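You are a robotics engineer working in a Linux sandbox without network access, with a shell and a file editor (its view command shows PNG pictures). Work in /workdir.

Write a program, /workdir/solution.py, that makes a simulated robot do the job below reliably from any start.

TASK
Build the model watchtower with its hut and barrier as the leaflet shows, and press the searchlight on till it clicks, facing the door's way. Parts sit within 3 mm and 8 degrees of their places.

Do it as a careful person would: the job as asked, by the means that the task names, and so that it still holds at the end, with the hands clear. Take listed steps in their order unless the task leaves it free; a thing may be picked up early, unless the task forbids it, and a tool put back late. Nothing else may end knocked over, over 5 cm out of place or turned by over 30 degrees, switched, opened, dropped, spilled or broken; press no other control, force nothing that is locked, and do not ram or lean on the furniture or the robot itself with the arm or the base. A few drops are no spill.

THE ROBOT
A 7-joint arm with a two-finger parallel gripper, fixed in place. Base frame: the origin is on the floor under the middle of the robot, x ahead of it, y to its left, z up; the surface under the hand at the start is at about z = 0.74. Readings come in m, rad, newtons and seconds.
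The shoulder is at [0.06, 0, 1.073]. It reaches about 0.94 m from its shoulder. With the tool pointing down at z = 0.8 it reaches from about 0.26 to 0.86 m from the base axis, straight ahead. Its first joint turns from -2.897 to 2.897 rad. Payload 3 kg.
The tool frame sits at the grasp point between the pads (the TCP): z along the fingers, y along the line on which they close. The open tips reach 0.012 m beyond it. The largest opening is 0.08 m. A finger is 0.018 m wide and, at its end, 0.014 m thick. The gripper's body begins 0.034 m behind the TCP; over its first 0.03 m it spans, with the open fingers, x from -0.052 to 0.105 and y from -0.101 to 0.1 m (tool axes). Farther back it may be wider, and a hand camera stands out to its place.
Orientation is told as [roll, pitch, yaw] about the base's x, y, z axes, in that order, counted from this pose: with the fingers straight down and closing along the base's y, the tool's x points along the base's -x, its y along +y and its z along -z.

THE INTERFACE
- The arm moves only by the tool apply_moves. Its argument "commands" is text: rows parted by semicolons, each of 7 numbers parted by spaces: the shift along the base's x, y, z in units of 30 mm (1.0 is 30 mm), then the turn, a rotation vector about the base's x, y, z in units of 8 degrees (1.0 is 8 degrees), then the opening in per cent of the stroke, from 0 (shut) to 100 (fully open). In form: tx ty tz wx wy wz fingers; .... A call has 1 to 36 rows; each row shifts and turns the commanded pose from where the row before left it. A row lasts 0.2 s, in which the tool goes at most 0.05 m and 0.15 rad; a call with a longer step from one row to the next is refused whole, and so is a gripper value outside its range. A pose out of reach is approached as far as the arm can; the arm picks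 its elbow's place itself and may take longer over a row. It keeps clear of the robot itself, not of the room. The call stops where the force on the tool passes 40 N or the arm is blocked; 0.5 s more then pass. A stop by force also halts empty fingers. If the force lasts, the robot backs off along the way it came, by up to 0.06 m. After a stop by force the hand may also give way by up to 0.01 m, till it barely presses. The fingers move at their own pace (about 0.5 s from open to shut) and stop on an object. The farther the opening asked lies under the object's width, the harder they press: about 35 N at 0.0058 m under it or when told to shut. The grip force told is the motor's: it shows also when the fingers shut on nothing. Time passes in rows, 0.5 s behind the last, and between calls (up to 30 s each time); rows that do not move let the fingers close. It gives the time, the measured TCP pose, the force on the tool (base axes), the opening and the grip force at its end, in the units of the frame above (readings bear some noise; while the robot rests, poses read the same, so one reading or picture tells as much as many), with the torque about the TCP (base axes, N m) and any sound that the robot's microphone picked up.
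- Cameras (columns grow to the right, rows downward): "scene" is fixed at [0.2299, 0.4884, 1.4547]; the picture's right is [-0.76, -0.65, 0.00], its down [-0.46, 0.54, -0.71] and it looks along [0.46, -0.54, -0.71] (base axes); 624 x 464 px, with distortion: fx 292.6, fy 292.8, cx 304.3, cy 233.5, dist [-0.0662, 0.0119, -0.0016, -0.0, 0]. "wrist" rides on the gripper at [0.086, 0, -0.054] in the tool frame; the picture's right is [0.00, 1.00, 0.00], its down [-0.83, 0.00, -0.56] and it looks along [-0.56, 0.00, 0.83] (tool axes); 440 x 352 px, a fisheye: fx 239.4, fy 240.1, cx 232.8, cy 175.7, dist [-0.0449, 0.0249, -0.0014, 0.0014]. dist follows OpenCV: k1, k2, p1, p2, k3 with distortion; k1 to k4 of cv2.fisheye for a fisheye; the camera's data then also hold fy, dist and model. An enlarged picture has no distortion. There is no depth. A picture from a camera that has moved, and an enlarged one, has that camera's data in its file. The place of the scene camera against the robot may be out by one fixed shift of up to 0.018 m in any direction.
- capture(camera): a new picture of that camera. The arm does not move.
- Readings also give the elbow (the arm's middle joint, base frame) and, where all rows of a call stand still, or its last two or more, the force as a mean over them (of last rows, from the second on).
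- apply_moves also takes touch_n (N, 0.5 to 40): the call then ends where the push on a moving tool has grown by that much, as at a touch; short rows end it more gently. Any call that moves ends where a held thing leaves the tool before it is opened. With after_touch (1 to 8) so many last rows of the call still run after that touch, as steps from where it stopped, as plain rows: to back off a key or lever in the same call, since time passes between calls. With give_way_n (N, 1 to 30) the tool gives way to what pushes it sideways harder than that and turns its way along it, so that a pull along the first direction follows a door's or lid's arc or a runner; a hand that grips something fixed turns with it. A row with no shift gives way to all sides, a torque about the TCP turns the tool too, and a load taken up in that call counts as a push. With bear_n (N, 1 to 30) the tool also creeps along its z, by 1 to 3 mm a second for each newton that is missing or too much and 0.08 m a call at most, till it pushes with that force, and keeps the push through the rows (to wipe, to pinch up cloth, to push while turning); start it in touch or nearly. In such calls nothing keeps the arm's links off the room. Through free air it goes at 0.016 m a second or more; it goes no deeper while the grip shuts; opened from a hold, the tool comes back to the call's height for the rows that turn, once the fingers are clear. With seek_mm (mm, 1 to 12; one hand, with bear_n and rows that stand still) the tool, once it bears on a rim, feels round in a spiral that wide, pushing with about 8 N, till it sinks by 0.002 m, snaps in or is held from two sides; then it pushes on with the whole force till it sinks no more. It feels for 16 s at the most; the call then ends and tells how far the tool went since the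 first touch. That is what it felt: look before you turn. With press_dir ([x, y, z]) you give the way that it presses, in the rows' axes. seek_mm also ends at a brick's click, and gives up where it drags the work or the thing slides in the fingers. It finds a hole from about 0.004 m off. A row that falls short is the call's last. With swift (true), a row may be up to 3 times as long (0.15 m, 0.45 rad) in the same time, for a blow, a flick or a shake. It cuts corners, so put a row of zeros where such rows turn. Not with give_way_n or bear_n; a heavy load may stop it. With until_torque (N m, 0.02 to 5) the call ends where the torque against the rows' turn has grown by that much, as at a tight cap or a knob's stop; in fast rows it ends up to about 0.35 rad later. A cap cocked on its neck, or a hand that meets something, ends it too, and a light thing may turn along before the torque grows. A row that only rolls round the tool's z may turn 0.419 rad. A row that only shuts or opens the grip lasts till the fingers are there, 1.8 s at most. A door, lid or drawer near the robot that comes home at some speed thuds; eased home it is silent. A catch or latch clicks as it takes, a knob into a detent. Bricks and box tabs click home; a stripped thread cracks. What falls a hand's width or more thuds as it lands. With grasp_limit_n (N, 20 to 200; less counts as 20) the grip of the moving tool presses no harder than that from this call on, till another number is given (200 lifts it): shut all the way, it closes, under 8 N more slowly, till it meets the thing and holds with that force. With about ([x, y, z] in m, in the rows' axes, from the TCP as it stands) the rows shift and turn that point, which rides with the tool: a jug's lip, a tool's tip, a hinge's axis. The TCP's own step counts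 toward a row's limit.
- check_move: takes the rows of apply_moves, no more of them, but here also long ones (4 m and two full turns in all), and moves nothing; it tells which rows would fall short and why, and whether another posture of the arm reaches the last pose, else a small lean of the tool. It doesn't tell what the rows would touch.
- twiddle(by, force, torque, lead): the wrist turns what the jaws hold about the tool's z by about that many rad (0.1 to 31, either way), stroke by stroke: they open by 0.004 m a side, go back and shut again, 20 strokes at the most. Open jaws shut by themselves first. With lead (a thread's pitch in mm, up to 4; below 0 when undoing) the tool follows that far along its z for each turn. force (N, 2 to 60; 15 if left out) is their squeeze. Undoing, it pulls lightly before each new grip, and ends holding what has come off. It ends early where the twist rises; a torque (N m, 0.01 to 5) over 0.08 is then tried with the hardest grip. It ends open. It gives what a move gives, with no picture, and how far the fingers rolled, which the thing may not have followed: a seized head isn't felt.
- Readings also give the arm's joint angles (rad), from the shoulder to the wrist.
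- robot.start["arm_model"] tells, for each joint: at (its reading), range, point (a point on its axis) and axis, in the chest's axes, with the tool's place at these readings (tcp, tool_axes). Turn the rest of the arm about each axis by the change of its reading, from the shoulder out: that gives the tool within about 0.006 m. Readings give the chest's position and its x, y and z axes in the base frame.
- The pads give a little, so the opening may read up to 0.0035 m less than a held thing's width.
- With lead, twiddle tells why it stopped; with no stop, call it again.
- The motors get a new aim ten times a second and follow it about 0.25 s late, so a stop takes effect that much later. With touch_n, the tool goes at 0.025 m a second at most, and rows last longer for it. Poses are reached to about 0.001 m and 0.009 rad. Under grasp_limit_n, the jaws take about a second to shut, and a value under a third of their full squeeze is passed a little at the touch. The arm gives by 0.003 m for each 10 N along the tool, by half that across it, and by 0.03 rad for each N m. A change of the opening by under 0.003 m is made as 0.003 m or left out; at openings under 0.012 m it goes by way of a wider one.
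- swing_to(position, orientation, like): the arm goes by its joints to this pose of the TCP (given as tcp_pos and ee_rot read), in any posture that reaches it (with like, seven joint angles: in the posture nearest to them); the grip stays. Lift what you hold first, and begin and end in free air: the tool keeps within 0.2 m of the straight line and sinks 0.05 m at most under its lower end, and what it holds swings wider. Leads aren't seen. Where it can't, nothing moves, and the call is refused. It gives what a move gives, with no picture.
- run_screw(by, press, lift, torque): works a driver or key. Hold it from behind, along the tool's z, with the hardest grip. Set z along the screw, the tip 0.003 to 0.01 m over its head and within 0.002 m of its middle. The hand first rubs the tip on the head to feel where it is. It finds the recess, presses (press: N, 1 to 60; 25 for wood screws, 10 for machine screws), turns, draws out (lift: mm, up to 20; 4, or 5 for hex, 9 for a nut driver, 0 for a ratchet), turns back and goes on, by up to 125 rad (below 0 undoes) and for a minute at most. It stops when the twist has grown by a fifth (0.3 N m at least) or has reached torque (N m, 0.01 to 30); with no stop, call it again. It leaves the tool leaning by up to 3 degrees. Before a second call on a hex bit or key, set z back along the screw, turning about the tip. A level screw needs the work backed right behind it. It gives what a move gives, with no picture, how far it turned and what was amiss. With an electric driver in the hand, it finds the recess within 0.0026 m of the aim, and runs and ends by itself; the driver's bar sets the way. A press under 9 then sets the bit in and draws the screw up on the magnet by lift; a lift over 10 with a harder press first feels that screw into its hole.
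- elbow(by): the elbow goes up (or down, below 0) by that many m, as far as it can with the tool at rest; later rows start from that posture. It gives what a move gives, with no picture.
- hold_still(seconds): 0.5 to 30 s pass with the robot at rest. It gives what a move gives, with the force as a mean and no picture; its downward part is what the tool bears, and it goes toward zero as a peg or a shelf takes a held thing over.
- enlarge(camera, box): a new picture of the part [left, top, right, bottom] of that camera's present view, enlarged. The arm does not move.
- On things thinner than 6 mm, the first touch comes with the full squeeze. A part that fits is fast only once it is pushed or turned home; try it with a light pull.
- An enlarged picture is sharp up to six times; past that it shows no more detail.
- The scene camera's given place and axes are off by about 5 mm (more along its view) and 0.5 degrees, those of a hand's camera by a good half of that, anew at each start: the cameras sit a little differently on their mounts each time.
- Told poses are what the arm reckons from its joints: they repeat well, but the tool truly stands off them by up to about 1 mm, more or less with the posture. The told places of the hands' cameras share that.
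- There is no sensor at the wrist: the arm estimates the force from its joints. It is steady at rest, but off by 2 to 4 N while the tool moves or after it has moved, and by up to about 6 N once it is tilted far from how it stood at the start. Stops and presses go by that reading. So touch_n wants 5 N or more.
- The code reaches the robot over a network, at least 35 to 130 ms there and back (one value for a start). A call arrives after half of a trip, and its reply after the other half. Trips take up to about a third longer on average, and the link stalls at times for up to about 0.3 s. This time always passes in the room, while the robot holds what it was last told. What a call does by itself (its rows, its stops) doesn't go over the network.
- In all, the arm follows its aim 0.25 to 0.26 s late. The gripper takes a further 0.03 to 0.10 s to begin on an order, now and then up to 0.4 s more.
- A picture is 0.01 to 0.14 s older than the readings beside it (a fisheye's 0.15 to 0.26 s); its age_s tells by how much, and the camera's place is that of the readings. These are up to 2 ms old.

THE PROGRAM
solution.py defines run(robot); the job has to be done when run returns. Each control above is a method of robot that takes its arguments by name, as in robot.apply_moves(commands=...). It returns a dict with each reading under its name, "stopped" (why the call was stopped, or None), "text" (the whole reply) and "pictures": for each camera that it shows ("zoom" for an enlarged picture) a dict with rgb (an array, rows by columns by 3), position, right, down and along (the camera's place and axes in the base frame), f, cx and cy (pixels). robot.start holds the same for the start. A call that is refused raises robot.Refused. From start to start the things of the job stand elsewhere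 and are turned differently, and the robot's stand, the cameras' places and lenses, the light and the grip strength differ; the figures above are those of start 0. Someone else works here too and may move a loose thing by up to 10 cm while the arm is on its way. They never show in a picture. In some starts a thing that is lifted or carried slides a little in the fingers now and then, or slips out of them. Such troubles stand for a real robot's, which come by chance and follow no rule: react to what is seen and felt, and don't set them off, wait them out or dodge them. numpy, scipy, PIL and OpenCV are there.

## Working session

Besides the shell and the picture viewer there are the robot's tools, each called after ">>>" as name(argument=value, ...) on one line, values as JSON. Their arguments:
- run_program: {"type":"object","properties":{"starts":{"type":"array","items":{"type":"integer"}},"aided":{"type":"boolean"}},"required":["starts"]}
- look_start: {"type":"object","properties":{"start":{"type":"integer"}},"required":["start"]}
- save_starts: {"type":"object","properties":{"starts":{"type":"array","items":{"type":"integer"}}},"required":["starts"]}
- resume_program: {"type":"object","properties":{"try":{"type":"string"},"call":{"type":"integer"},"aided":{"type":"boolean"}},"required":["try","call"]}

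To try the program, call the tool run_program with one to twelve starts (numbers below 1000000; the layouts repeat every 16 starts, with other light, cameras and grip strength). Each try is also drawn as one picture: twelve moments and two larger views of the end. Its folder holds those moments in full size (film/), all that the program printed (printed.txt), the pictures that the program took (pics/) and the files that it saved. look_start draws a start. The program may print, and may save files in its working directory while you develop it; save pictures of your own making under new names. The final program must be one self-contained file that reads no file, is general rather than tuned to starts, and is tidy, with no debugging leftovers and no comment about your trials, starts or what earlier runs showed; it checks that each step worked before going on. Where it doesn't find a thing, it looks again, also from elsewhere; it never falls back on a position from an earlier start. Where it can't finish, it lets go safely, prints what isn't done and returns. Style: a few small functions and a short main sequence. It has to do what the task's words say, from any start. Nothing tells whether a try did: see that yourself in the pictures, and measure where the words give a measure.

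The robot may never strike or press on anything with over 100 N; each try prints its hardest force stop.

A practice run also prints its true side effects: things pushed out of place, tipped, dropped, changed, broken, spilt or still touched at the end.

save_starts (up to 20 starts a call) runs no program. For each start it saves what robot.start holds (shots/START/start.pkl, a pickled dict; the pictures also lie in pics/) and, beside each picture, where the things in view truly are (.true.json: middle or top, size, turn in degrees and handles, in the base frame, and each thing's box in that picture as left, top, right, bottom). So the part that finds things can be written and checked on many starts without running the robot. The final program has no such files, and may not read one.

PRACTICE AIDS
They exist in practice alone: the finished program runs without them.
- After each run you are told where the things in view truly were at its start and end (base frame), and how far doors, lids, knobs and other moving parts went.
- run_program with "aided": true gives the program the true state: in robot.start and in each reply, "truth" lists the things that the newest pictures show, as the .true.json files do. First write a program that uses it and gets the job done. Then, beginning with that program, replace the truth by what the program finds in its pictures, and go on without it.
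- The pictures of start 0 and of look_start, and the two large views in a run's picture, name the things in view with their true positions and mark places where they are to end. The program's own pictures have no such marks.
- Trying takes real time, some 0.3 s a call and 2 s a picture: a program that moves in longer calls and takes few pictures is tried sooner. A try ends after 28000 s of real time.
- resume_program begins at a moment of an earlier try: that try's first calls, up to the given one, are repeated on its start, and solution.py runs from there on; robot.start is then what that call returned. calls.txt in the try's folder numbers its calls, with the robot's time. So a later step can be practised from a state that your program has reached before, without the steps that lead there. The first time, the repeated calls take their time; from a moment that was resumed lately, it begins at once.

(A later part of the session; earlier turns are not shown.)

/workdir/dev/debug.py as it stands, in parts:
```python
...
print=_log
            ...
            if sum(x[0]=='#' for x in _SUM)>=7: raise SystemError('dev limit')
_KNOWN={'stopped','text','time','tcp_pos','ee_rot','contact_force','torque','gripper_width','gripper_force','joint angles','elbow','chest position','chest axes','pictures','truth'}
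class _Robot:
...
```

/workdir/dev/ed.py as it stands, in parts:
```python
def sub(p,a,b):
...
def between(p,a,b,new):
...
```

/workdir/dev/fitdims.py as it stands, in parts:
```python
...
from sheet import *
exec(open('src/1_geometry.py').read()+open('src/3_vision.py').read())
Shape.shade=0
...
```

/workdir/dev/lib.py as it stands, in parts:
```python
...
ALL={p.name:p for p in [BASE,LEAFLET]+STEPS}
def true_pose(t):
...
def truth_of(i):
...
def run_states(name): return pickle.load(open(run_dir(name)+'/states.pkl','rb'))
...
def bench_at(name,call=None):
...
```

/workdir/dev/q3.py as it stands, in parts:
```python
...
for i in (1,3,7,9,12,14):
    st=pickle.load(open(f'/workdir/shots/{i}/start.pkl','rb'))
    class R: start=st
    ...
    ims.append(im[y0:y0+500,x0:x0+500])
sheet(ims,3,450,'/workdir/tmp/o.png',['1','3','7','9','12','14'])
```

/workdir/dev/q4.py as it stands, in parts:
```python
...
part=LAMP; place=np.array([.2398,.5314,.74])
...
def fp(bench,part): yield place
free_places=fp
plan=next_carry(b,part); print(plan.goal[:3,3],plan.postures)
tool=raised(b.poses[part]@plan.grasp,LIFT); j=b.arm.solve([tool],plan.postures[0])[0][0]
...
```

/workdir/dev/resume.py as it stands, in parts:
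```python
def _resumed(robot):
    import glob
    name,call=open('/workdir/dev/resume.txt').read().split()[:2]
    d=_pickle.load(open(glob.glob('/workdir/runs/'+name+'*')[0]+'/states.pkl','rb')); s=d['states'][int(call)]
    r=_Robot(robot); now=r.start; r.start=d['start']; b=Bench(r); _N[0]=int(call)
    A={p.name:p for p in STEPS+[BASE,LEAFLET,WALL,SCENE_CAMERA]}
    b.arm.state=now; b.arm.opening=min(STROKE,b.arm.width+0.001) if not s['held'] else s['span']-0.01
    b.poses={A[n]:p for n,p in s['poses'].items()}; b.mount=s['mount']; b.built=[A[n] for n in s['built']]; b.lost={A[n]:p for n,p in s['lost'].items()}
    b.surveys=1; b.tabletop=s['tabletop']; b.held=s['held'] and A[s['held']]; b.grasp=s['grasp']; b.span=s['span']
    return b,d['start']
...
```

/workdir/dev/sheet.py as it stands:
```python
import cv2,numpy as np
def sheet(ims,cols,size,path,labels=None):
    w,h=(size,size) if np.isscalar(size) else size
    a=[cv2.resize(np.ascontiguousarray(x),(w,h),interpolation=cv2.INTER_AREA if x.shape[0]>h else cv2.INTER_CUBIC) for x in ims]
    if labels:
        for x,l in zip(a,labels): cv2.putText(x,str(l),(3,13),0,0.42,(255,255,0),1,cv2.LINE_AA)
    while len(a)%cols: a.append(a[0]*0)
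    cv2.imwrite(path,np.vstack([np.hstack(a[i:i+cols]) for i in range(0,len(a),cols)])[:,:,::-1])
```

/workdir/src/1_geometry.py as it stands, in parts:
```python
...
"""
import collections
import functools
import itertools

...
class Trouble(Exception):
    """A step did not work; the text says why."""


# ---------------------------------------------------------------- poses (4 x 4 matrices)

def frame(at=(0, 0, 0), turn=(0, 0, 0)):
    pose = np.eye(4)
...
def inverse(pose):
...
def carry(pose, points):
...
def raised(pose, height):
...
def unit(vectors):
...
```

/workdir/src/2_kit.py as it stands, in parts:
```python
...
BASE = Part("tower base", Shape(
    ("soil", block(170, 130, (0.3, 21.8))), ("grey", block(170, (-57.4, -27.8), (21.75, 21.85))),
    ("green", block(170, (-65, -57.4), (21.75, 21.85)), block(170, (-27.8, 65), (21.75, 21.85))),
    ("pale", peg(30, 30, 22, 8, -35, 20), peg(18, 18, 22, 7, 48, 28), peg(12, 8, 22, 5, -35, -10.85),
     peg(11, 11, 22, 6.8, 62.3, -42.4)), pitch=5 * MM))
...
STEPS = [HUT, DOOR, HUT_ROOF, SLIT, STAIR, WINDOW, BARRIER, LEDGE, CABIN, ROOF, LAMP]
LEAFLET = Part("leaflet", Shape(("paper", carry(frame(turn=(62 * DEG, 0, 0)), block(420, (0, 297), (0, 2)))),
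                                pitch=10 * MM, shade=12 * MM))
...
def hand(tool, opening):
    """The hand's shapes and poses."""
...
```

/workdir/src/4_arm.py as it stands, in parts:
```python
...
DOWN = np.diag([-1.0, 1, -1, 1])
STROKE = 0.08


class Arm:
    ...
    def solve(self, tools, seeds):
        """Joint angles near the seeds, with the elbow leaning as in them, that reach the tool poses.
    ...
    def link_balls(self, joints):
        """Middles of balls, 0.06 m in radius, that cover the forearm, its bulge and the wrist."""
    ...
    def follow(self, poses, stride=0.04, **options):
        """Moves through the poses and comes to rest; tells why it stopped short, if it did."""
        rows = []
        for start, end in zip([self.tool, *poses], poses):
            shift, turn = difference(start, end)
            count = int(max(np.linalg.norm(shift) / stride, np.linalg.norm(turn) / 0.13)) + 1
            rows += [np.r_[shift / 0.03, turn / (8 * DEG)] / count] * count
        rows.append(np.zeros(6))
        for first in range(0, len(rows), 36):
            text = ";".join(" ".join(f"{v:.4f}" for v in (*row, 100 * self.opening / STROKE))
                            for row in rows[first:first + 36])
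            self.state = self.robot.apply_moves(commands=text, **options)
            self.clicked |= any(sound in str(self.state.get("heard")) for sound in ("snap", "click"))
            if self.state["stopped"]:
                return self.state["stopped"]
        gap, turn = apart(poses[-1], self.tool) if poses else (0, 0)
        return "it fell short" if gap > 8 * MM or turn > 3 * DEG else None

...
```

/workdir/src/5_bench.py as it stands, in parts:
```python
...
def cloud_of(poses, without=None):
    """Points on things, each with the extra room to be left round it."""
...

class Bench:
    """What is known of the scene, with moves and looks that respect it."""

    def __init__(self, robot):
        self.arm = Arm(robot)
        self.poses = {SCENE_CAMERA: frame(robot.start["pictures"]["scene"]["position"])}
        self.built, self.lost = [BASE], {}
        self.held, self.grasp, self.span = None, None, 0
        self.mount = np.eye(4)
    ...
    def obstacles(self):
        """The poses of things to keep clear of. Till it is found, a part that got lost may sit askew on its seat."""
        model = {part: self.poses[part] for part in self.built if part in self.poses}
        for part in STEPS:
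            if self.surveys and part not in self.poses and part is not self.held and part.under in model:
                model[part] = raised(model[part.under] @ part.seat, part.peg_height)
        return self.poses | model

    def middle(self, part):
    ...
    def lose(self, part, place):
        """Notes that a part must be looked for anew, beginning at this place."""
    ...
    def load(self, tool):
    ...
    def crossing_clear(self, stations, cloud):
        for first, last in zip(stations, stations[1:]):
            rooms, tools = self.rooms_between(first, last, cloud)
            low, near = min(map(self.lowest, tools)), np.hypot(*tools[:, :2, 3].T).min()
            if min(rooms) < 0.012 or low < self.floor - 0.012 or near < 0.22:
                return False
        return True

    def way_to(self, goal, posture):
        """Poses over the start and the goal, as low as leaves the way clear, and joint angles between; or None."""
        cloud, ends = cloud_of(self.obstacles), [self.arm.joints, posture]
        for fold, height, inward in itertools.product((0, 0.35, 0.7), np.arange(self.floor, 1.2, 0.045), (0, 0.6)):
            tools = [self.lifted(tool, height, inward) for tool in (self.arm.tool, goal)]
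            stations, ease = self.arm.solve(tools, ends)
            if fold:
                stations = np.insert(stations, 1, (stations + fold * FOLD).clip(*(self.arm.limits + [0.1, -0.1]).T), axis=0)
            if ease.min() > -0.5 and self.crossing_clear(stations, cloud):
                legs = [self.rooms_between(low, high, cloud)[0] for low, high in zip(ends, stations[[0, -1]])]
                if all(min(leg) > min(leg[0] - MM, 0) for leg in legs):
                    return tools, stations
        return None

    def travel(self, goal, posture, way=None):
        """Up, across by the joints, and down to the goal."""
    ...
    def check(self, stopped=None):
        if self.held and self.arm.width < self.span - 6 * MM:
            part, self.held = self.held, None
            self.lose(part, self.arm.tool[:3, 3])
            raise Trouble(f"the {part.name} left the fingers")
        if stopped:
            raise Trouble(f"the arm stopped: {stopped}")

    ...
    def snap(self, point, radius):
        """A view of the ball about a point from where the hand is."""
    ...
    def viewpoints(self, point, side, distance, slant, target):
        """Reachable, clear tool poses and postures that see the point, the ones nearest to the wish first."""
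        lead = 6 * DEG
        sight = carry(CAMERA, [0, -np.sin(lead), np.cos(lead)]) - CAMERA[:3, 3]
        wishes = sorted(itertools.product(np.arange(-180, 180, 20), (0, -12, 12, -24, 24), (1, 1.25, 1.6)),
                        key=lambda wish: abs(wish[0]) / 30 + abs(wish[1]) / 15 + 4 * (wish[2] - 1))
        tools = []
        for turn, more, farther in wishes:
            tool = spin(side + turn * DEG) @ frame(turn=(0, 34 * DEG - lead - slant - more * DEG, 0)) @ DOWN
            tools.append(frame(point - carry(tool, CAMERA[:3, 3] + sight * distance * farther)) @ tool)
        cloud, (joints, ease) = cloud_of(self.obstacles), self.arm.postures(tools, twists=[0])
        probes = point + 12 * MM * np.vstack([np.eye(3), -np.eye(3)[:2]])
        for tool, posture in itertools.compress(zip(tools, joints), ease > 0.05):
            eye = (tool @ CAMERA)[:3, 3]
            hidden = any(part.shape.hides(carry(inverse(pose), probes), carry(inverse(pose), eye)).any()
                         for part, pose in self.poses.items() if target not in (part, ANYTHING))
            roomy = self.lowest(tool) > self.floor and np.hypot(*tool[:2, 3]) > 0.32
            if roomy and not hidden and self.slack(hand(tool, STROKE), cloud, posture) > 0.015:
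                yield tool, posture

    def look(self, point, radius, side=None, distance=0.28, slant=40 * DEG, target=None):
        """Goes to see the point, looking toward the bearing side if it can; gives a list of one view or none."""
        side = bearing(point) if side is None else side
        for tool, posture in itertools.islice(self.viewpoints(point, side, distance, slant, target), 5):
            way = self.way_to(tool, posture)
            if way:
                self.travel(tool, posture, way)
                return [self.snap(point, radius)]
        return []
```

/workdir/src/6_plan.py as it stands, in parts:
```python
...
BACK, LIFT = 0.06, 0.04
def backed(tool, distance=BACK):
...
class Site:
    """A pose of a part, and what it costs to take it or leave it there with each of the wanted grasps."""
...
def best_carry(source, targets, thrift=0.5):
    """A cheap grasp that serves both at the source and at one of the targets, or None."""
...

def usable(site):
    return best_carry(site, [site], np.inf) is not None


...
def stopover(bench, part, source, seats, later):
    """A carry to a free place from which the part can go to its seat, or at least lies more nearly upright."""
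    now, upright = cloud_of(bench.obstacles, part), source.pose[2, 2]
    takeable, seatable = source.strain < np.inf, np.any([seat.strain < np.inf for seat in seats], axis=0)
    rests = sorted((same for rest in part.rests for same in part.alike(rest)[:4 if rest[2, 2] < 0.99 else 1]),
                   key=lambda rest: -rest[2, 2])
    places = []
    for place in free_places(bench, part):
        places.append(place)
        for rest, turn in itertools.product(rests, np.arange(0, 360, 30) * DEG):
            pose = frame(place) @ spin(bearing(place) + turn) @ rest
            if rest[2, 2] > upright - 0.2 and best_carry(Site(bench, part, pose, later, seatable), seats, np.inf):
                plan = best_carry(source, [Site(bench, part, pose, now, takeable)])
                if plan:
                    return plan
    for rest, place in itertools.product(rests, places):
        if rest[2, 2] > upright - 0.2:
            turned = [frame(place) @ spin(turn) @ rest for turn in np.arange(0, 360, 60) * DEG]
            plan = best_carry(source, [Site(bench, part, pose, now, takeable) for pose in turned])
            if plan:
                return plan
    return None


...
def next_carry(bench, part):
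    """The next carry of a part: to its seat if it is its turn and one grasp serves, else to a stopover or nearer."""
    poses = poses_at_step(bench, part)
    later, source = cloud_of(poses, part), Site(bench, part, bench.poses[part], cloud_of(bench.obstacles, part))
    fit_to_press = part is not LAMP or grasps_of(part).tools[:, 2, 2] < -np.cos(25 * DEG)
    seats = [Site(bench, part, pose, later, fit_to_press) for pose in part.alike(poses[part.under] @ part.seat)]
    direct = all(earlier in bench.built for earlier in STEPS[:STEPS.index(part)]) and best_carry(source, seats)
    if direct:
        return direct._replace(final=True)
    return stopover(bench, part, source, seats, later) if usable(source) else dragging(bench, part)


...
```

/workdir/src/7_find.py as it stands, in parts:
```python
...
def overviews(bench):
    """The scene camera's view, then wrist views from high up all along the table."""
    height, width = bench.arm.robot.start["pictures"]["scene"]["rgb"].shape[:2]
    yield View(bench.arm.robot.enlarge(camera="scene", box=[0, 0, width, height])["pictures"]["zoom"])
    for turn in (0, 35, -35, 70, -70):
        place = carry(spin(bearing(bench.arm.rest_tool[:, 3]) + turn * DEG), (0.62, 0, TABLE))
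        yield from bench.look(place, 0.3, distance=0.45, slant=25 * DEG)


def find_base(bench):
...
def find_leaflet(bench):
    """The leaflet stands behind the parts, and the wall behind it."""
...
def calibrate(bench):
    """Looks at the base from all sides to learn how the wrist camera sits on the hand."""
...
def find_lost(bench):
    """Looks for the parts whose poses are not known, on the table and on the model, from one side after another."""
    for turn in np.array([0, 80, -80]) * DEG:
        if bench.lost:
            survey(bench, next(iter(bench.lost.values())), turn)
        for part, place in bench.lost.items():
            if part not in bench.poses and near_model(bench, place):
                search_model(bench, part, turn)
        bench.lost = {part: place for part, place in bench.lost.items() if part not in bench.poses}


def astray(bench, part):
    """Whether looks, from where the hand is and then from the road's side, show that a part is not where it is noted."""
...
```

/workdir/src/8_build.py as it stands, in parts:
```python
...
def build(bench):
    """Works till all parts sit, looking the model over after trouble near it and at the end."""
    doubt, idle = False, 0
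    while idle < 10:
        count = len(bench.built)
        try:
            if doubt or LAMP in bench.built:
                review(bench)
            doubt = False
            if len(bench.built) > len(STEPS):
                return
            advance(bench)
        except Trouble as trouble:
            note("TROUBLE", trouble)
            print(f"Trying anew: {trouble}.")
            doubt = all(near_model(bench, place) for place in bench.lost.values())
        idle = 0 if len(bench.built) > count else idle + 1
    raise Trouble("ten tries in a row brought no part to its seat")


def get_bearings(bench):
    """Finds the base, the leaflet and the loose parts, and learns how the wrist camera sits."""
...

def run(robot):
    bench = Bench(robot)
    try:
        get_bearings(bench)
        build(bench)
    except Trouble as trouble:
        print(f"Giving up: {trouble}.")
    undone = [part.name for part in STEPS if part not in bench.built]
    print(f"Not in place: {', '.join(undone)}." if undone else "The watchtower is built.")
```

```bash
cd /workdir && sed -i 's/^free_places=fp/import lib; lib.free_places=fp/' dev/q4.py && OMP_NUM_THREADS=1 python dev/q4.py
```

```text
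[0.24 0.53 0.74] (array([ 0.65,  0.53, -0.  ,  2.35, -2.3 ,  0.68, -0.26]), array([ 1.23,  0.93, -0.  ,  1.42,  0.05,  1.49, -3.09]))
[ 0.65  0.4  -0.    2.42 -2.24  0.64 -0.33] [ 1.22  0.97 -0.    1.19  0.05  1.68 -3.08] [ 0.77  0.   -0.64] [-0.26 -0.59 -0.77]
0 0.81 0 [0.44 0.57] room [-33.99] low 0.807 near 0.55 [38.5 38.5 41.9 41.9]
0 0.81 0.6 [0.46 0.57] room [-29.02] low 0.807 near 0.53 [38.5 38.5 41.9 41.9]
0 0.90 0 [0.34 0.58] room [-33.68] low 0.899 near 0.55 [38.5  38.5  41.9  19.25]
0 0.90 0.6 [0.29 0.57] room [-5.15] low 0.900 near 0.48 [38.5  38.5  41.9  19.16]
0 0.99 0 [0.29 0.45] room [-12.11] low 0.990 near 0.55 [ 38.5   38.5   41.9  -12.11]
0 0.99 0.6 [0.07 0.59] room [-13.6] low 0.992 near 0.42 [ 38.5   38.5   41.9  -16.09]
0 1.08 0 [ 0.33 -1.  ] room [-10.57] low 1.084 near 0.55 [ 38.5   38.5   41.9  -10.95]
0 1.08 0.6 [-0.04  0.6 ] room [21.01] low 1.085 near 0.37 [ 38.5   38.5   41.9  -21.66]
0 1.17 0 [ 0.45 -1.  ] room [-9.72] low 1.155 near 0.55 [ 38.5   38.5   41.9  -11.26]
0 1.17 0.6 [0.1  0.62] room [48.09] low 1.175 near 0.32 [ 38.5   38.5   41.9  -22.47]
0.35 0.81 0 [0.44 0.57] room [50.   -9.34 -9.33] low 0.815 near 0.52 [38.5 38.5 41.9 41.9]
0.35 0.81 0.6 [0.46 0.57] room [50.   -6.48 -6.48] low 0.815 near 0.50 [38.5 38.5 41.9 41.9]
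0.35 0.90 0 [0.34 0.58] room [ 50.    -9.87 -13.47] low 0.905 near 0.50 [38.5  38.5  41.9  19.25]
0.35 0.90 0.6 [0.29 0.57] room [ 50.     0.89 -12.72] low 0.905 near 0.44 [38.5  38.5  41.9  19.16]
0.35 0.99 0 [0.29 0.45] room [ 50.   -12.   -12.75] low 0.995 near 0.49 [ 38.5   38.5   41.9  -12.11]
0.35 0.99 0.6 [0.07 0.59] room [ 50.    38.64 -13.6 ] low 0.995 near 0.42 [ 38.5   38.5   41.9  -16.09]
0.35 1.08 0 [ 0.33 -1.  ] room [ 50.     6.94 -10.57] low 1.084 near 0.48 [ 38.5   38.5   41.9  -10.95]
0.35 1.08 0.6 [-0.04  0.6 ] room [50.   50.   21.01] low 1.085 near 0.33 [ 38.5   38.5   41.9  -21.66]
0.35 1.17 0 [ 0.45 -1.  ] room [50.   10.61 -9.86] low 1.155 near 0.47 [ 38.5   38.5   41.9  -11.26]
0.35 1.17 0.6 [0.1  0.62] room [50.   50.   48.09] low 1.175 near 0.28 [ 38.5   38.5   41.9  -22.47]
```

```bash
cd /workdir && cat > tmp/e.py <<'EOF'
import sys; sys.path.insert(0,'/workdir/dev')
from ed import *
sub('1_geometry.py','import collections\n','import collections\nimport copy\n')
sub('5_bench.py','''class Bench:''','''def off_robot(tool):
    """The level distance from the tool to the robot's column or, if they are nearer, the posts behind that."""
    x, y = tool[:2, 3]
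    return min(np.hypot(x, y), np.hypot(x + 0.25, abs(y) - 0.3))


class Bench:''')
sub('5_bench.py','''            low, near = min(map(self.lowest, tools)), np.hypot(*tools[:, :2, 3].T).min()
            if min(rooms) < 0.012 or low < self.floor - 0.012 or near < 0.22:
''','''            if min(rooms) < 0.012 or min(map(self.lowest, tools)) < self.floor - 0.012 or min(map(off_robot, tools)) < 0.22:
''')
sub('5_bench.py','np.hypot(*tool[:2, 3]) > 0.32','off_robot(tool) > 0.32')
sub('5_bench.py','''    def way_to(self, goal, posture):
        """Poses over the start and the goal, as low as leaves the way clear, and joint angles between; or None."""
        cloud, ends = cloud_of(self.obstacles), [self.arm.joints, posture]
''','''    def way_to(self, goal, posture):
        return self.way_between([self.arm.tool, goal], [self.arm.joints, posture])

    def way_between(self, poses, ends):
        """Poses over two tool poses, as low as leaves the way clear, and joint angles between; or None."""
        cloud = cloud_of(self.obstacles)
''')
sub('5_bench.py','for tool in (self.arm.tool, goal)]','for tool in poses]')
sub('5_bench.py','''            way = self.way_to(tool, posture)
            if way:
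                self.travel(tool, posture, way)
                return [self.snap(point, radius)]
''','''            way = self.way_to(tool, posture)
            if way:
                with contextlib.suppress(FellShort):
                    self.travel(tool, posture, way)
                    return [self.snap(point, radius)]
''')
sub('1_geometry.py','import collections\n','import collections\nimport contextlib\n')
sub('1_geometry.py','''    """A step did not work; the text says why."""
''','''    """A step did not work; the text says why."""


class FellShort(Trouble):
    """The arm could not reach a pose, but met nothing."""
''')
sub('5_bench.py','''            raise Trouble(f"the arm stopped: {stopped}")''','''            raise (FellShort if stopped is SHORT else Trouble)(f"the arm stopped: {stopped}")''')
sub('4_arm.py','STROKE = 0.08\n','STROKE = 0.08\nSHORT = "it fell short"\n')
sub('4_arm.py','return "it fell short" if','return SHORT if')
sub('6_plan.py','''def usable(site):''','''def passable_carry(bench, part, source, targets):
    """The best carry for which the arm, with the part in its fingers, has a clear way; or None."""
    laden = copy.copy(bench)
    laden.held, laden.poses = part, {other: pose for other, pose in bench.poses.items() if other is not part}
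    while plan := best_carry(source, targets):
        laden.grasp = plan.grasp
        tools = [raised(source.pose @ plan.grasp, LIFT), backed(raised(plan.goal, 0.01) @ plan.grasp)]
        if laden.way_between(tools, bench.arm.solve(tools, plan.postures)[0]):
            return plan
        for target in targets:
            target.strain[source.grasps.families == plan.family] = np.inf
    return None


def usable(site):''')
sub('6_plan.py','plan = best_carry(source, [Site(bench, part, pose, now, takeable)])','plan = passable_carry(bench, part, source, [Site(bench, part, pose, now, takeable)])')
sub('6_plan.py','plan = best_carry(source, [Site(bench, part, pose, now, takeable) for pose in turned])','plan = passable_carry(bench, part, source, [Site(bench, part, pose, now, takeable) for pose in turned])')
sub('6_plan.py','''    direct = all(earlier in bench.built for earlier in STEPS[:STEPS.index(part)]) and best_carry(source, seats)
''','''    due = all(earlier in bench.built for earlier in STEPS[:STEPS.index(part)])
    direct = due and passable_carry(bench, part, source, seats)
''')
sub('7_find.py','''        bench.lost = {part: place for part, place in bench.lost.items() if part not in bench.poses}
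''','''        bench.lost = {part: place for part, place in bench.lost.items() if part not in bench.poses}
    if len(bench.tabletop) < 3:
        bench.tabletop = [bench.middle(part)[:2] for part in STEPS + [BASE] if part in bench.poses]
''')
between('8_build.py','def get_bearings',None,'''def run(robot):
    bench = Bench(robot)
    try:
        find_base(bench)
        find_leaflet(bench)
        calibrate(bench)
        build(bench)
    except Trouble as trouble:
        print(f"Giving up: {trouble}.")
    undone = [part.name for part in STEPS if part not in bench.built]
    print(f"Not in place: {', '.join(undone)}." if undone else "The watchtower is built.")
''')
sub('8_build.py','''    doubt, idle = False, 0
''','''    for part in STEPS:
        if part not in bench.poses:
            bench.lose(part, bench.middle(BASE) - 0.16 * unit(bench.middle(BASE) * [1, 1, 0]))
    doubt, idle = False, 0
''')
EOF
python tmp/e.py; dev/mk.sh; sed -i 's/^tool=raised.*/sys.exit()/' dev/q4.py; sed -i 's/plan=next_carry(b,part); print(plan.goal\[:3,3\],plan.postures)/t=time.time(); plan=next_carry(b,part); print(plan and (plan.goal[:3,3],plan.postures),time.time()-t)/' dev/q4.py; OMP_NUM_THREADS=1 python dev/q4.py
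```

```text
(array([0.24, 0.53, 0.74]), (array([ 0.65,  0.53, -0.  ,  2.35, -2.3 ,  0.68, -0.26]), array([ 0.96,  0.89,  0.52,  1.66, -0.87,  1.42, -3.43]))) 23.437546491622925
```

>>> run_program(starts=[82,84,56,57], aided=true)

```text
start 82: the program ran to its end; ended at 1406 s after 841 calls; force stops 4, the hardest at 107 N; side effects: none; picture: runs/020_start82/film.png
truly, at the start (base frame, m): tower base middle [0.476, 0.517, 0.755], turned -50.0 degrees; door storey middle [0.824, 0.329, 0.77], turned -14.0 degrees; slit storey middle [0.305, 0.764, 0.763], turned 115.0 degrees; window storey middle [0.432, 0.366, 0.766], turned -159.0 degrees; tower ledge middle [0.34, 0.381, 0.751], turned 47.0 degrees; lookout cabin middle [0.243, 0.538, 0.762], turned 165.0 degrees; railed roof middle [0.524, 0.646, 0.752], turned 138.0 degrees; door stair middle [0.329, 0.51, 0.749], turned -121.0 degrees; sentry hut middle [0.387, 0.717, 0.764], turned 96.0 degrees; pointed roof middle [0.616, 0.382, 0.751], turned 111.0 degrees; striped barrier middle [0.592, 0.219, 0.752], turned 164.0 degrees; searchlight middle [0.79, 0.463, 0.75], turned 51.0 degrees
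truly, at the end (base frame, m): tower base middle [0.476, 0.517, 0.755], turned -50.0 degrees; door storey middle [0.469, 0.557, 0.792], turned -50.0 degrees; slit storey middle [0.469, 0.557, 0.837], turned 129.0 degrees; tower ledge middle [0.469, 0.558, 0.908], turned -51.0 degrees; lookout cabin middle [0.468, 0.558, 0.933], turned 129.0 degrees; railed roof middle [0.468, 0.558, 0.959], turned 129.0 degrees; door stair middle [0.442, 0.534, 0.771], turned -50.0 degrees; pointed roof middle [0.528, 0.498, 0.815], turned 130.0 degrees; striped barrier middle [0.466, 0.463, 0.774], turned -50.0 degrees; searchlight middle [0.468, 0.557, 0.979], turned -52.0 degrees
cpu 241 built 10 ['stop:roof', 'drag:searchlight', 'drag:searchlight', '#255 the door storey is not where it was', 'stop:searchlight', '#491 the arm stopped: it fell short', '#515 the railed roof is not where it was', '#585 the arm stopped: the force on the tool passed its limit at 4', '#655 the arm stopped: the force on the tool passed its limit at 5', '#729 the arm stopped: the force on the tool passed its limit at 5', '#841 the arm stopped: the force on the tool passed its limit at 1', 'EXC SystemError: dev limit']

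start 84: the program ran to its end; ended at 823 s after 477 calls; force stops 0; side effects: none; picture: runs/020_start84/film.png
truly, at the start (base frame, m): tower base middle [0.308, 0.567, 0.755], turned -44.0 degrees; door storey middle [0.433, 0.36, 0.77], turned 74.0 degrees; slit storey middle [0.019, 0.696, 0.763], turned 137.0 degrees; window storey middle [0.592, 0.432, 0.766], turned 139.0 degrees; tower ledge middle [0.264, 0.844, 0.751], turned 122.0 degrees; lookout cabin middle [0.143, 0.615, 0.762], turned -93.0 degrees; railed roof middle [0.475, 0.584, 0.752], turned 97.0 degrees; door stair middle [0.046, 0.803, 0.749], turned 76.0 degrees; sentry hut middle [0.354, 0.765, 0.764], turned 139.0 degrees; pointed roof middle [0.393, 0.645, 0.751], turned -136.0 degrees; striped barrier middle [0.545, 0.537, 0.752], turned 37.0 degrees; searchlight middle [0.497, 0.439, 0.75], turned -151.0 degrees
truly, at the end (base frame, m): tower base middle [0.308, 0.568, 0.755], turned -45.0 degrees; door storey middle [0.298, 0.607, 0.792], turned -45.0 degrees; slit storey middle [0.298, 0.607, 0.837], turned 135.0 degrees; window storey middle [0.298, 0.607, 0.878], turned 135.0 degrees; tower ledge middle [0.298, 0.608, 0.908], turned 135.0 degrees; lookout cabin middle [0.298, 0.608, 0.933], turned -45.0 degrees; railed roof middle [0.298, 0.608, 0.959], turned 135.0 degrees; door stair middle [0.273, 0.582, 0.771], turned -45.0 degrees; sentry hut middle [0.362, 0.554, 0.786], turned -45.0 degrees; pointed roof middle [0.362, 0.554, 0.815], turned -134.0 degrees; striped barrier middle [0.304, 0.514, 0.774], turned -46.0 degrees; searchlight middle [0.298, 0.608, 0.979], turned -46.0 degrees
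cpu 131 built 11 ['drag:ledge', 'stop:searchlight']

start 56: the program ran to its end; ended at 895 s after 526 calls; force stops 0; side effects: none; picture: runs/020_start56/film.png
truly, at the start (base frame, m): tower base middle [0.624, 0.146, 0.755], turned -4.0 degrees; door storey middle [0.388, -0.013, 0.77], turned -176.0 degrees; slit storey middle [0.564, 0.476, 0.763], turned -6.0 degrees; window storey middle [0.71, 0.004, 0.766], turned 119.0 degrees; tower ledge middle [0.529, 0.327, 0.751], turned 59.0 degrees; lookout cabin middle [0.727, 0.281, 0.762], turned -3.0 degrees; railed roof middle [0.768, 0.188, 0.752], turned -12.0 degrees; door stair middle [0.785, 0.452, 0.749], turned 96.0 degrees; sentry hut middle [0.636, 0.33, 0.764], turned 42.0 degrees; pointed roof middle [0.766, -0.108, 0.751], turned 88.0 degrees; striped barrier middle [0.507, -0.07, 0.752], turned -70.0 degrees; searchlight middle [0.584, -0.001, 0.75], turned -129.0 degrees
truly, at the end (base frame, m): tower base middle [0.624, 0.146, 0.755], turned -4.0 degrees; door storey middle [0.591, 0.169, 0.792], turned -4.0 degrees; slit storey middle [0.591, 0.169, 0.837], turned -4.0 degrees; window storey middle [0.591, 0.169, 0.878], turned 176.0 degrees; tower ledge middle [0.592, 0.17, 0.908], turned 86.0 degrees; lookout cabin middle [0.592, 0.169, 0.933], turned -4.0 degrees; railed roof middle [0.592, 0.169, 0.959], turned 176.0 degrees; door stair middle [0.588, 0.134, 0.771], turned -4.0 degrees; sentry hut middle [0.674, 0.17, 0.786], turned -4.0 degrees; pointed roof middle [0.674, 0.171, 0.815], turned 86.0 degrees; striped barrier middle [0.656, 0.101, 0.774], turned -5.0 degrees; searchlight middle [0.592, 0.169, 0.979], turned -4.0 degrees; leaflet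 middle [0.924, 0.167, 0.873], turned -92.0 degrees
cpu 147 built 11 ['stop:roof', '#240 the slit storey is not where it was', 'stop:stair', 'stop:searchlight', '#465 the searchlight left the fingers', 'stop:searchlight']

start 57: the program ran to its end; ended at 922 s after 499 calls; force stops 0; side effects: none; picture: runs/020_start57/film.png
truly, at the start (base frame, m): tower base middle [0.495, 0.209, 0.755], turned -165.0 degrees; door storey middle [0.418, -0.017, 0.77], turned -19.0 degrees; slit storey middle [0.639, 0.188, 0.763], turned 102.0 degrees; window storey middle [0.739, 0.131, 0.766], turned -78.0 degrees; tower ledge middle [0.732, 0.228, 0.751], turned -88.0 degrees; lookout cabin middle [0.563, 0.424, 0.762], turned 27.0 degrees; railed roof middle [0.658, 0.072, 0.752], turned 180.0 degrees; door stair middle [0.743, 0.542, 0.749], turned -175.0 degrees; sentry hut middle [0.673, 0.564, 0.764], turned 41.0 degrees; pointed roof middle [0.779, -0.076, 0.751], turned 52.0 degrees; striped barrier middle [0.572, -0.073, 0.752], turned 9.0 degrees; searchlight middle [0.587, 0.037, 0.75], turned 72.0 degrees
truly, at the end (base frame, m): tower base middle [0.495, 0.209, 0.755], turned -165.0 degrees; door storey middle [0.535, 0.199, 0.792], turned -164.0 degrees; slit storey middle [0.535, 0.199, 0.837], turned 106.0 degrees; window storey middle [0.535, 0.199, 0.878], turned -74.0 degrees; tower ledge middle [0.535, 0.199, 0.908], turned -74.0 degrees; lookout cabin middle [0.535, 0.199, 0.933], turned 16.0 degrees; railed roof middle [0.535, 0.2, 0.959], turned -164.0 degrees; door stair middle [0.525, 0.232, 0.771], turned -164.0 degrees; sentry hut middle [0.457, 0.169, 0.786], turned -165.0 degrees; pointed roof middle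 [0.457, 0.169, 0.815], turned 15.0 degrees; striped barrier middle [0.45, 0.24, 0.774], turned -164.0 degrees; searchlight middle [0.535, 0.2, 0.979], turned -165.0 degrees
cpu 206 built 11 ['drag:stair', '#147 the door stair is not where it was', 'stop:stair', 'stop:searchlight', '#406 the fingers did not close on the searchlight', 'stop:searchlight', 'stop:searchlight']
```

```bash
cd /workdir; cut -c1-260 runs/020_start82/log.txt | sed 's/\([0-9]\.[0-9][0-9]\)[0-9]*/\1/g' | grep -v " aim \|Trying" | awk '{n=$1; sub("#","",n); if (n+0>465) print}' | head -70
```

```text
469 816s after searchlight [-0.3 -0.6  0.6] [-0.   0.3 -0.1] m0.78/0.24 [498.5 271.9 759.6] T[500 273 759] y149 t0
469 816s plan searchlight FINAL grasp [ 0.  -0.3 27.5] z[ 0.2 -0.  -1. ] x[ 1.  -0.   0.2] span23 open39/39 goal[467.8 556.6 960.3] up1.0 j3 0.0/0.0 cpu157
475 824s take searchlight [0.1 1.  0. ] [ 0.   0.  -0.1] m0.86/0.22 [498.8 273.5 759. ] T[500 273 759] y149 t0
478 829s grip 0.1 31.0 [-2.1, -1.6, -0.1]
483 836s held searchlight [-0.1 -0.2  0.1] [ 0.3 -0.2 -0. ] m0.79/0.17
483 836s support railed roof [-0.1  0.1 -0. ] [ 0.1 -0.   0.2] m0.41/1.02 [467.6 556.7 958.7] T[469 558 959] y128 t0
485 840s held searchlight [-0.3 -0.2 -0.1] [-0.2 -0.3  0. ] m0.79/0.17
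485 840s support railed roof [-0.3  0.7  0.1] [-0.   0.  -1.1] m0.64/0.60 [467.3 557.4 958.8] T[469 558 959] y128 t0
486 843s down None [-0.1  0.3  3. ] [0.3 0.1 0. ] [-2.0, -1.3, 12.1]
487 845s push 3.0 0.99 False
  #488 apply_moves None {'heard': 'snap'}
488 846s push 1.90 0.98 True
491 850s TROUBLE the arm stopped: it fell short
494 854s seen tower base [0.4 0.4 0.6] [ 0.3 -0.1 -0.1] m0.89/1.90 [475.  517.2 755.7] T[476 517 755] y-50 t0
495 854s after railed roof [ 1.9  3.2 -1.5] [ 1.2  0.2 -0.4] m0.69/0.67 [469.7 559.6 957.2] T[469 558 959] y128 t0
495 854s after railed roof [ 1.9  3.2 -1.5] [ 1.2  0.2 -0.4] m0.69/0.67 [469.7 559.6 957.2] T[469 558 959] y128 t0
495 854s after railed roof [ 1.9  3.2 -1.5] [ 1.2  0.2 -0.4] m0.69/0.67 [469.7 559.6 957.2] T[469 558 959] y128 t0
495 854s after railed roof [ 1.9  3.2 -1.5] [ 1.2  0.2 -0.4] m0.69/0.67 [469.7 559.6 957.2] T[469 558 959] y128 t0
496 854s after striped barrier [ 0.1  1.1 -0. ] [-0.  -0.2  0.3] m0.87/0.44 [464.4 463.7 773.9] T[466 463 774] y-50 t0
497 854s after door stair [-0.3  1.4 -0. ] [0.2 0.9 0.8] m0.84/0.25 [440.7 535.7 771. ] T[442 534 771] y-50 t0
498 854s after pointed roof [ 3.   2.8 -2.3] [ 0.6 -0.2  0. ] m0.79/0.35 [529.8 500.4 813.2] T[528 498 815] y130 t0
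500 857s after pointed roof [0.4 1.4 0.3] [ 0.1 -0.3 -0.1] m0.74/0.69 [527.2 499.1 815.8] T[528 498 815] y130 t0
500 857s plan searchlight FINAL grasp [ 0.  -0.3 26. ] z[ 0.  0. -1.] x[ 1. -0.  0.] span23 open39/39 goal[467.8 556.6 960.3] up1.0 j3 0.0/0.0 cpu160
504 862s take searchlight [-0.8  1.7  0. ] [ 0.7 -0.8 -1. ] m0.68/0.23 [466.4 557.9 979.3] T[469 558 979] y-51 t0
507 867s grip 0.1 31.0 [-0.8, -0.6, -0.2]
510 870s held searchlight [ 0.2 -1.6  0.2] [-0.1  0.3  0. ] m0.71/0.22
510 870s support railed roof [ 0.3  1.3 -1.1] [-0.  -0.   0.1] m0.21/1.00 [468.  558.  957.7] T[ 469  556 1030] y129 t1
515 879s TROUBLE the railed roof is not where it was
518 883s seen tower base [-1.6  1.1  0. ] [0.2 0.1 0. ] m0.88/1.89 [473.1 518.  755.2] T[476 517 755] y-50 t0
519 883s after railed roof [ 0.8  2.9 -1.2] [ 0.5 -0.2 -0.9] m0.74/0.85 [468.5 559.5 957.5] T[468 558 959] y129 t0
520 883s after striped barrier [0.2 1.1 0.2] [-0.1 -0.4  0.1] m0.86/0.44 [464.6 463.8 774.1] T[466 463 774] y-50 t0
521 883s after door stair [ 0.4  1.9 -0.8] [0.1 0.5 0.6] m0.91/0.20 [441.4 536.3 770.2] T[442 534 771] y-50 t0
522 883s after pointed roof [ 3.   2.8 -2. ] [ 0.6 -0.2 -0. ] m0.80/0.35 [529.8 500.4 813.5] T[528 498 815] y130 t0
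524 886s after pointed roof [ 1.6  2.  -0.5] [ 0.5 -0.1 -0.1] m0.81/0.69 [528.4 499.7 815. ] T[528 498 815] y130 t0
  #585 swing_to the force on the tool passed its limit at 40 N (the readings are from after the stop); the 
585 988s TROUBLE the arm stopped: the force on the tool passed its limit at 40 N (the readings are from after the stop); the commanded pose is now the measured one
589 995s seen tower base [-0.4  0.5  0.3] [ 0.2 -0.   0.2] m0.89/1.91 [474.2 517.4 755.4] T[476 517 755] y-50 t0
590 995s after railed roof [ 0.9  3.2 -1.3] [ 0.6 -0.2 -0.8] m0.71/0.84 [468.6 559.7 957.4] T[468 558 959] y129 t0
591 995s after striped barrier [ 0.4  1.4 -0.2] [ 0.1 -0.2  0.3] m0.92/0.39 [464.7 464.  773.8] T[466 463 774] y-50 t0
592 995s after door stair [ 0.5  2.1 -1.2] [0.3 0.2 0.6] m0.91/0.20 [441.5 536.4 769.8] T[442 534 771] y-50 t0
593 995s after pointed roof [ 2.2  2.6 -1.3] [ 0.5 -0.2 -0. ] m0.79/0.35 [529.  500.3 814.2] T[528 498 815] y130 t0
  #655 swing_to the force on the tool passed its limit at 55 N (the readings are from after the stop); the 
655 1101s TROUBLE the arm stopped: the force on the tool passed its limit at 55 N (the readings are from after the stop); the commanded pose is now the measured one
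659 1108s seen tower base [0.3 0.5 0.7] [ 0.1 -0.   0.1] m0.89/1.90 [475.  517.4 755.9] T[476 517 755] y-50 t0
660 1108s after railed roof [ 0.8  3.  -1.3] [ 0.4 -0.3 -1. ] m0.74/0.86 [468.5 559.5 957.4] T[468 558 959] y129 t0
661 1108s after striped barrier [0.2 0.9 0.3] [-0.2 -0.2  0.1] m0.88/0.44 [464.6 463.6 774.1] T[466 463 774] y-50 t0
662 1108s after door stair [ 0.5  1.7 -0.9] [0.1 0.5 0.6] m0.91/0.20 [441.5 536.1 770.1] T[442 534 771] y-50 t0
663 1108s after pointed roof [ 3.1  2.7 -2. ] [ 0.6 -0.2  0. ] m0.80/0.35 [529.8 500.3 813.5] T[528 498 815] y130 t0
665 1111s after pointed roof [ 1.6  1.8 -0.5] [ 0.4 -0.1 -0.1] m0.74/0.69 [528.4 499.5 815. ] T[528 498 815] y130 t0
  #729 swing_to the force on the tool passed its limit at 53 N (the readings are from after the stop); the 
729 1217s TROUBLE the arm stopped: the force on the tool passed its limit at 53 N (the readings are from after the stop); the commanded pose is now the measured one
733 1225s seen tower base [0.  0.6 0.5] [0.2 0.  0.1] m0.89/1.90 [474.7 517.5 755.6] T[476 517 755] y-50 t0
734 1225s after railed roof [ 0.8  3.1 -0.9] [ 0.5 -0.3 -1. ] m0.73/0.86 [468.5 559.6 957.8] T[468 558 959] y129 t0
735 1225s after striped barrier [0.4 1.2 0.1] [-0.1 -0.1  0.1] m0.87/0.44 [464.8 463.9 774. ] T[466 463 774] y-50 t0
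736 1225s after door stair [ 0.4  1.9 -0.6] [0.1 0.7 0.6] m0.90/0.20 [441.4 536.2 770.5] T[442 534 771] y-50 t0
737 1225s after pointed roof [ 2.7  2.8 -1.4] [ 0.6 -0.2 -0. ] m0.79/0.35 [529.5 500.4 814.2] T[528 498 815] y130 t0
739 1228s after pointed roof [ 3.1  3.1 -2.1] [0.5 0.3 0. ] m0.61/0.62 [530.  500.7 813.4] T[528 498 815] y130 t0
741 1230s after pointed roof [0.2 1.  0.9] [-0.3  0.6  0.4] m0.49/1.03 [527.1 498.8 816.5] T[528 498 815] y130 t0
744 1234s after pointed roof [0.2 1.  0.9] [0.1 0.1 0.1] m0.52/1.38 [527.1 498.7 816.4] T[528 498 815] y130 t0
  #841 swing_to the force on the tool passed its limit at 107 N (the readings are from after the stop); th 
841 1406s TROUBLE the arm stopped: the force on the tool passed its limit at 107 N (the readings are from after the stop); the commanded pose is now the measured one
```

View /workdir/runs/020_start82/film.png

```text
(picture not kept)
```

```bash
cd /workdir && sed -n '487,494p' runs/020_start82/calls.txt | cut -c1-330; cat > dev/q5.py <<'EOF'
from lib import *
d=run_states('020_start82')
for k in (491,585,655,729,841):
    b=bench_at('020_start82',k); L=inverse(b.poses[LEAFLET]); t=b.arm.tool
    pts=np.vstack([carry(p,s.corners) for s,p in hand(t,.08)]); x=carry(L,pts)[:,0]
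    print(k,b.arm.joints,'tool',t[:3,3],'leaflet frame',carry(L,t[:3,3]),'hand x %.3f %.3f'%(x.min(),x.max()),'links %.3f'%(carry(L,b.arm.link_balls(b.arm.joints))[:,0].min()-.06))
ims=[]
for i in range(16):
    st=pickle.load(open(f'/workdir/shots/{i}/start.pkl','rb')); T=truth_of(i); p=st['pictures']['scene']
    B=np.array(T['tower base']['centre'])
    if 'leaflet' in T: Lf=true_pose(T['leaflet'])
    else: print('no leaflet',i); continue
    P=np.array([carry(inverse(Lf),t['centre']) for n,t in T.items() if n in ALL and n!='leaflet'])
    print(i,'parts x %.2f %.2f y %.2f %.2f'%(P[:,0].min(),P[:,0].max(),P[:,1].min(),P[:,1].max()),'base',carry(inverse(Lf),B)[:2],'robot',carry(inverse(Lf),[0,0,0])[:2],'start',carry(inverse(Lf),st['tcp_pos'])[:2])
    g=np.dstack(np.meshgrid(np.linspace(-1,1,400),np.linspace(.35,-.85,240),indexing='xy')).reshape(-1,2)
    W=carry(Lf,np.c_[g,np.zeros(len(g))]); Rm=np.array([p[k] for k in('right','down','along')]); K=np.array([[p['f'],0,p['cx']],[0,p.get('fy',p['f']),p['cy']],[0,0,1]])
    loc=(W-p['position'])@Rm.T
    px=cv2.projectPoints(loc,np.zeros(3),np.zeros(3),K,np.array(p['dist']))[0][:,0]; px[(loc[:,2]<.1)|(np.hypot(*loc[:,:2].T)>1.7*loc[:,2])]=-9
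    im=cv2.remap(p['rgb'],px.reshape(240,400,2).astype(np.float32),None,cv2.INTER_LINEAR)
    for x in (-.75,-.5,.5,.75): cv2.line(im,(int((x+1)*200),0),(int((x+1)*200),240),(0,255,255),1)
    cv2.putText(im,str(i),(3,15),0,.5,(255,255,0)); ims.append(im)
while len(ims)%4: ims.append(ims[0]*0)
cv2.imwrite('/workdir/tmp/o.png',np.vstack([np.hstack(ims[k:k+4]) for k in range(0,len(ims),4)])[:,:,::-1])
EOF
OMP_NUM_THREADS=1 python dev/q5.py
```

```text
487 844.7 s apply_moves
488 846.0 s apply_moves
489 847.0 s apply_moves
490 848.4 s apply_moves
491 849.9 s apply_moves
492 851.8 s swing_to
493 853.5 s swing_to
494 853.6 s enlarge
491 [ 0.95  0.53  0.06  1.4  -0.2   1.28 -1.19] tool [0.46 0.57 1.04] leaflet frame [-0.01 -0.16  0.3 ] hand x -0.100 0.092 links -0.154
585 [ 1.83  0.74  0.08  1.19 -0.09  1.36 -2.49] tool [-0.15  0.69  0.98] leaflet frame [-0.52 -0.52  0.24] hand x -0.656 -0.420 links -0.613
655 [ 1.86  0.67  0.06  1.36 -0.05  1.22 -2.96] tool [-0.17  0.67  0.96] leaflet frame [-0.52 -0.55  0.22] hand x -0.633 -0.441 links -0.602
729 [ 1.86  0.67  0.07  1.35 -0.08  1.24 -3.  ] tool [-0.17  0.67  0.96] leaflet frame [-0.52 -0.55  0.22] hand x -0.636 -0.446 links -0.605
841 [ 1.88  0.64  0.07  1.42 -0.13  1.23 -3.43] tool [-0.17  0.65  0.95] leaflet frame [-0.51 -0.56  0.21] hand x -0.633 -0.463 links -0.602
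no leaflet 0
no leaflet 1
no leaflet 2
no leaflet 3
no leaflet 4
no leaflet 5
no leaflet 6
no leaflet 7
no leaflet 8
no leaflet 9
no leaflet 10
no leaflet 11
no leaflet 12
no leaflet 13
no leaflet 14
no leaflet 15Traceback (most recent call last):
  File "/workdir/dev/q5.py", line 23, in <module>
    cv2.imwrite('/workdir/tmp/o.png',np.vstack([np.hstack(ims[k:k+4]) for k in range(0,len(ims),4)])[:,:,::-1])
                                     ~~~~~~~~~^^^^^^^^^^^^^^^^^^^^^^^^^^^^^^^^^^^^^^^^^^^^^^^^^^^^^^
    return _nx.concatenate(arrs, 0, dtype=dtype, casting=casting)
           ~~~~~~~~~~~~~~~^^^^^^^^^^^^^^^^^^^^^^^^^^^^^^^^^^^^^^^
ValueError: need at least one array to concatenate
```

View /workdir/tmp/o.png

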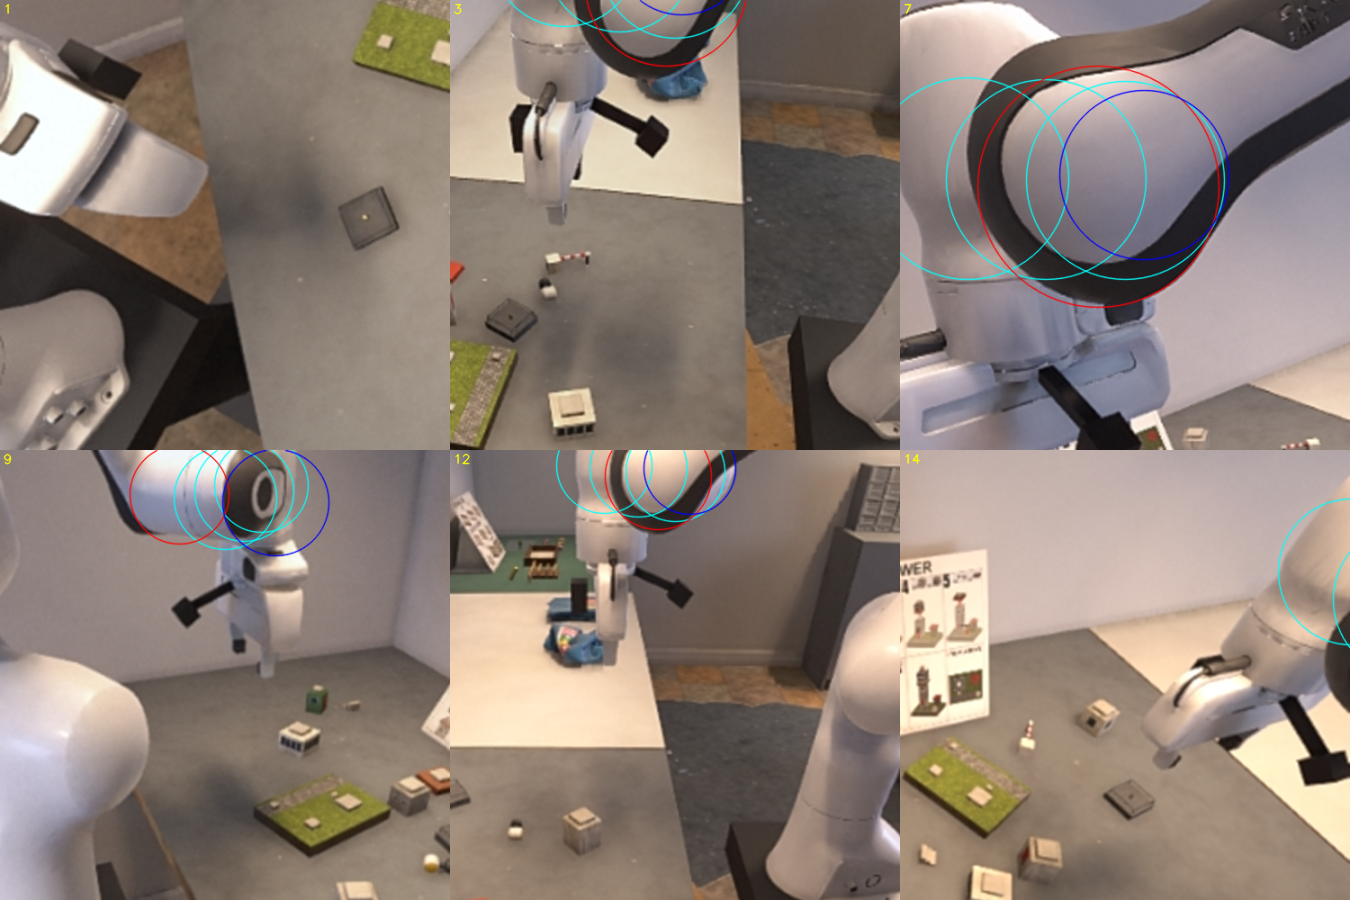

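```bash
cd /workdir && cat dev/fake.py; ls runs | tr '\n' ' '; ls runs/*/states.pkl | wc -l; sed -n 1,5p runs/020_start82/calls.txt; ls runs/020_start82 runs/020_start82/pics | head -20
```

```text
from lib import *
LEAF={}
def fake_bench(i,seed=0):
    class R: start=pickle.load(open(f'/workdir/shots/{i}/start.pkl','rb'))
    b=Bench(R); T=truth_of(i); rng=np.random.default_rng(seed)
    for n,t in T.items():
        if n in ALL:
            if n=='searchlight': b.poses[LAMP]=frame(t['centre'][:2]+[TABLE])@spin(rng.uniform(0,6.28))@LAMP.rests[rng.choice([1,4])]
            elif n=='leaflet': b.poses[LEAFLET]=b.poses[WALL]=true_pose(t)@frame((0,-.025,0))
            else: b.poses[ALL[n]]=true_pose(t)

    return b
002_start13 003_start14 004_start14 005_start12 006_start3 007_start17 007_start20 008_start19 008_start22 008_start23 008_start28 008_start29 008_start31 009_start13 010_start13 011_start21 012_start21 012_start35 013_start21 014_start21 014_start35 014_start39 014_start42 015_start21 016_start21 017_start21 018_start48 018_start49 018_start50 018_start52 019_start54 019_start64 019_start66 019_start68 020_start56 020_start57 020_start82 020_start84 22
1 0.1 s enlarge
2 1.8 s swing_to
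3 3.6 s swing_to
4 3.7 s enlarge
5 6.2 s swing_to
runs/020_start82:
calls.txt
film
film.png
ims.pkl
log.txt
pics
printed.txt
solution.py
states.pkl

runs/020_start82/pics:
000_scene.json
000_scene.png
000_wrist.json
000_wrist.png
001_zoom.json
001_zoom.png
004_zoom.json
004_zoom.png
```

```bash
cd /workdir && python - <<'EOF'
s=open('dev/q5.py').read()
s=s[s.index("ims=[]"):]
s=s.replace("    if 'leaflet' in T: Lf=true_pose(T['leaflet'])\n    else: print('no leaflet',i); continue\n","    if i not in LF: continue\n    Lf=LF[i]\n")
s='''from lib import *
LF={}
for f in sorted(glob.glob('/workdir/runs/*/states.pkl')):
    d=pickle.load(open(f,'rb')); s=list(d['states'].values())[-1]
    if 'leaflet' in s['poses']: LF[int(f.split('start')[1].split('/')[0])%16]=s['poses']['leaflet']
'''+s
open('dev/q5.py','w').write(s)
EOF
OMP_NUM_THREADS=1 python dev/q5.py
```

```text
0 parts x -0.20 0.25 y -0.42 -0.05 base [-0.03 -0.18] robot [ 0.29 -0.84] start [ 0.16 -0.39]
1 parts x -0.37 0.38 y -0.42 -0.08 base [-0.02 -0.26] robot [ 0.24 -0.84] start [ 0.11 -0.48]
2 parts x -0.26 0.41 y -0.38 0.01 base [ 0.04 -0.18] robot [ 0.08 -0.89] start [ 0.09 -0.4 ]
3 parts x -0.34 0.33 y -0.35 -0.04 base [ 0.03 -0.18] robot [ 0.15 -0.83] start [ 0.17 -0.32]
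4 parts x -0.30 0.35 y -0.39 -0.10 base [ 0.06 -0.27] robot [ 0.25 -0.88] start [ 0.13 -0.5 ]
5 parts x -0.37 0.24 y -0.41 -0.03 base [-0.06 -0.24] robot [ 0.11 -0.84] start [ 0.02 -0.44]
6 parts x -0.29 0.40 y -0.38 -0.05 base [-0.1  -0.31] robot [ 0.35 -0.84] start [ 0.02 -0.46]
7 parts x -0.20 0.41 y -0.34 0.01 base [ 0.14 -0.32] robot [ 0.18 -0.83] start [-0.19 -0.42]
8 parts x -0.30 0.28 y -0.44 -0.06 base [ 0.03 -0.21] robot [ 0.19 -0.83] start [ 0.37 -0.46]
9 parts x -0.37 0.28 y -0.41 -0.05 base [-0.01 -0.34] robot [ 0.2  -0.83] start [-0.09 -0.43]
10 parts x -0.29 0.35 y -0.35 0.04 base [ 0.03 -0.25] robot [ 0.27 -0.84] start [ 0.36 -0.41]
```

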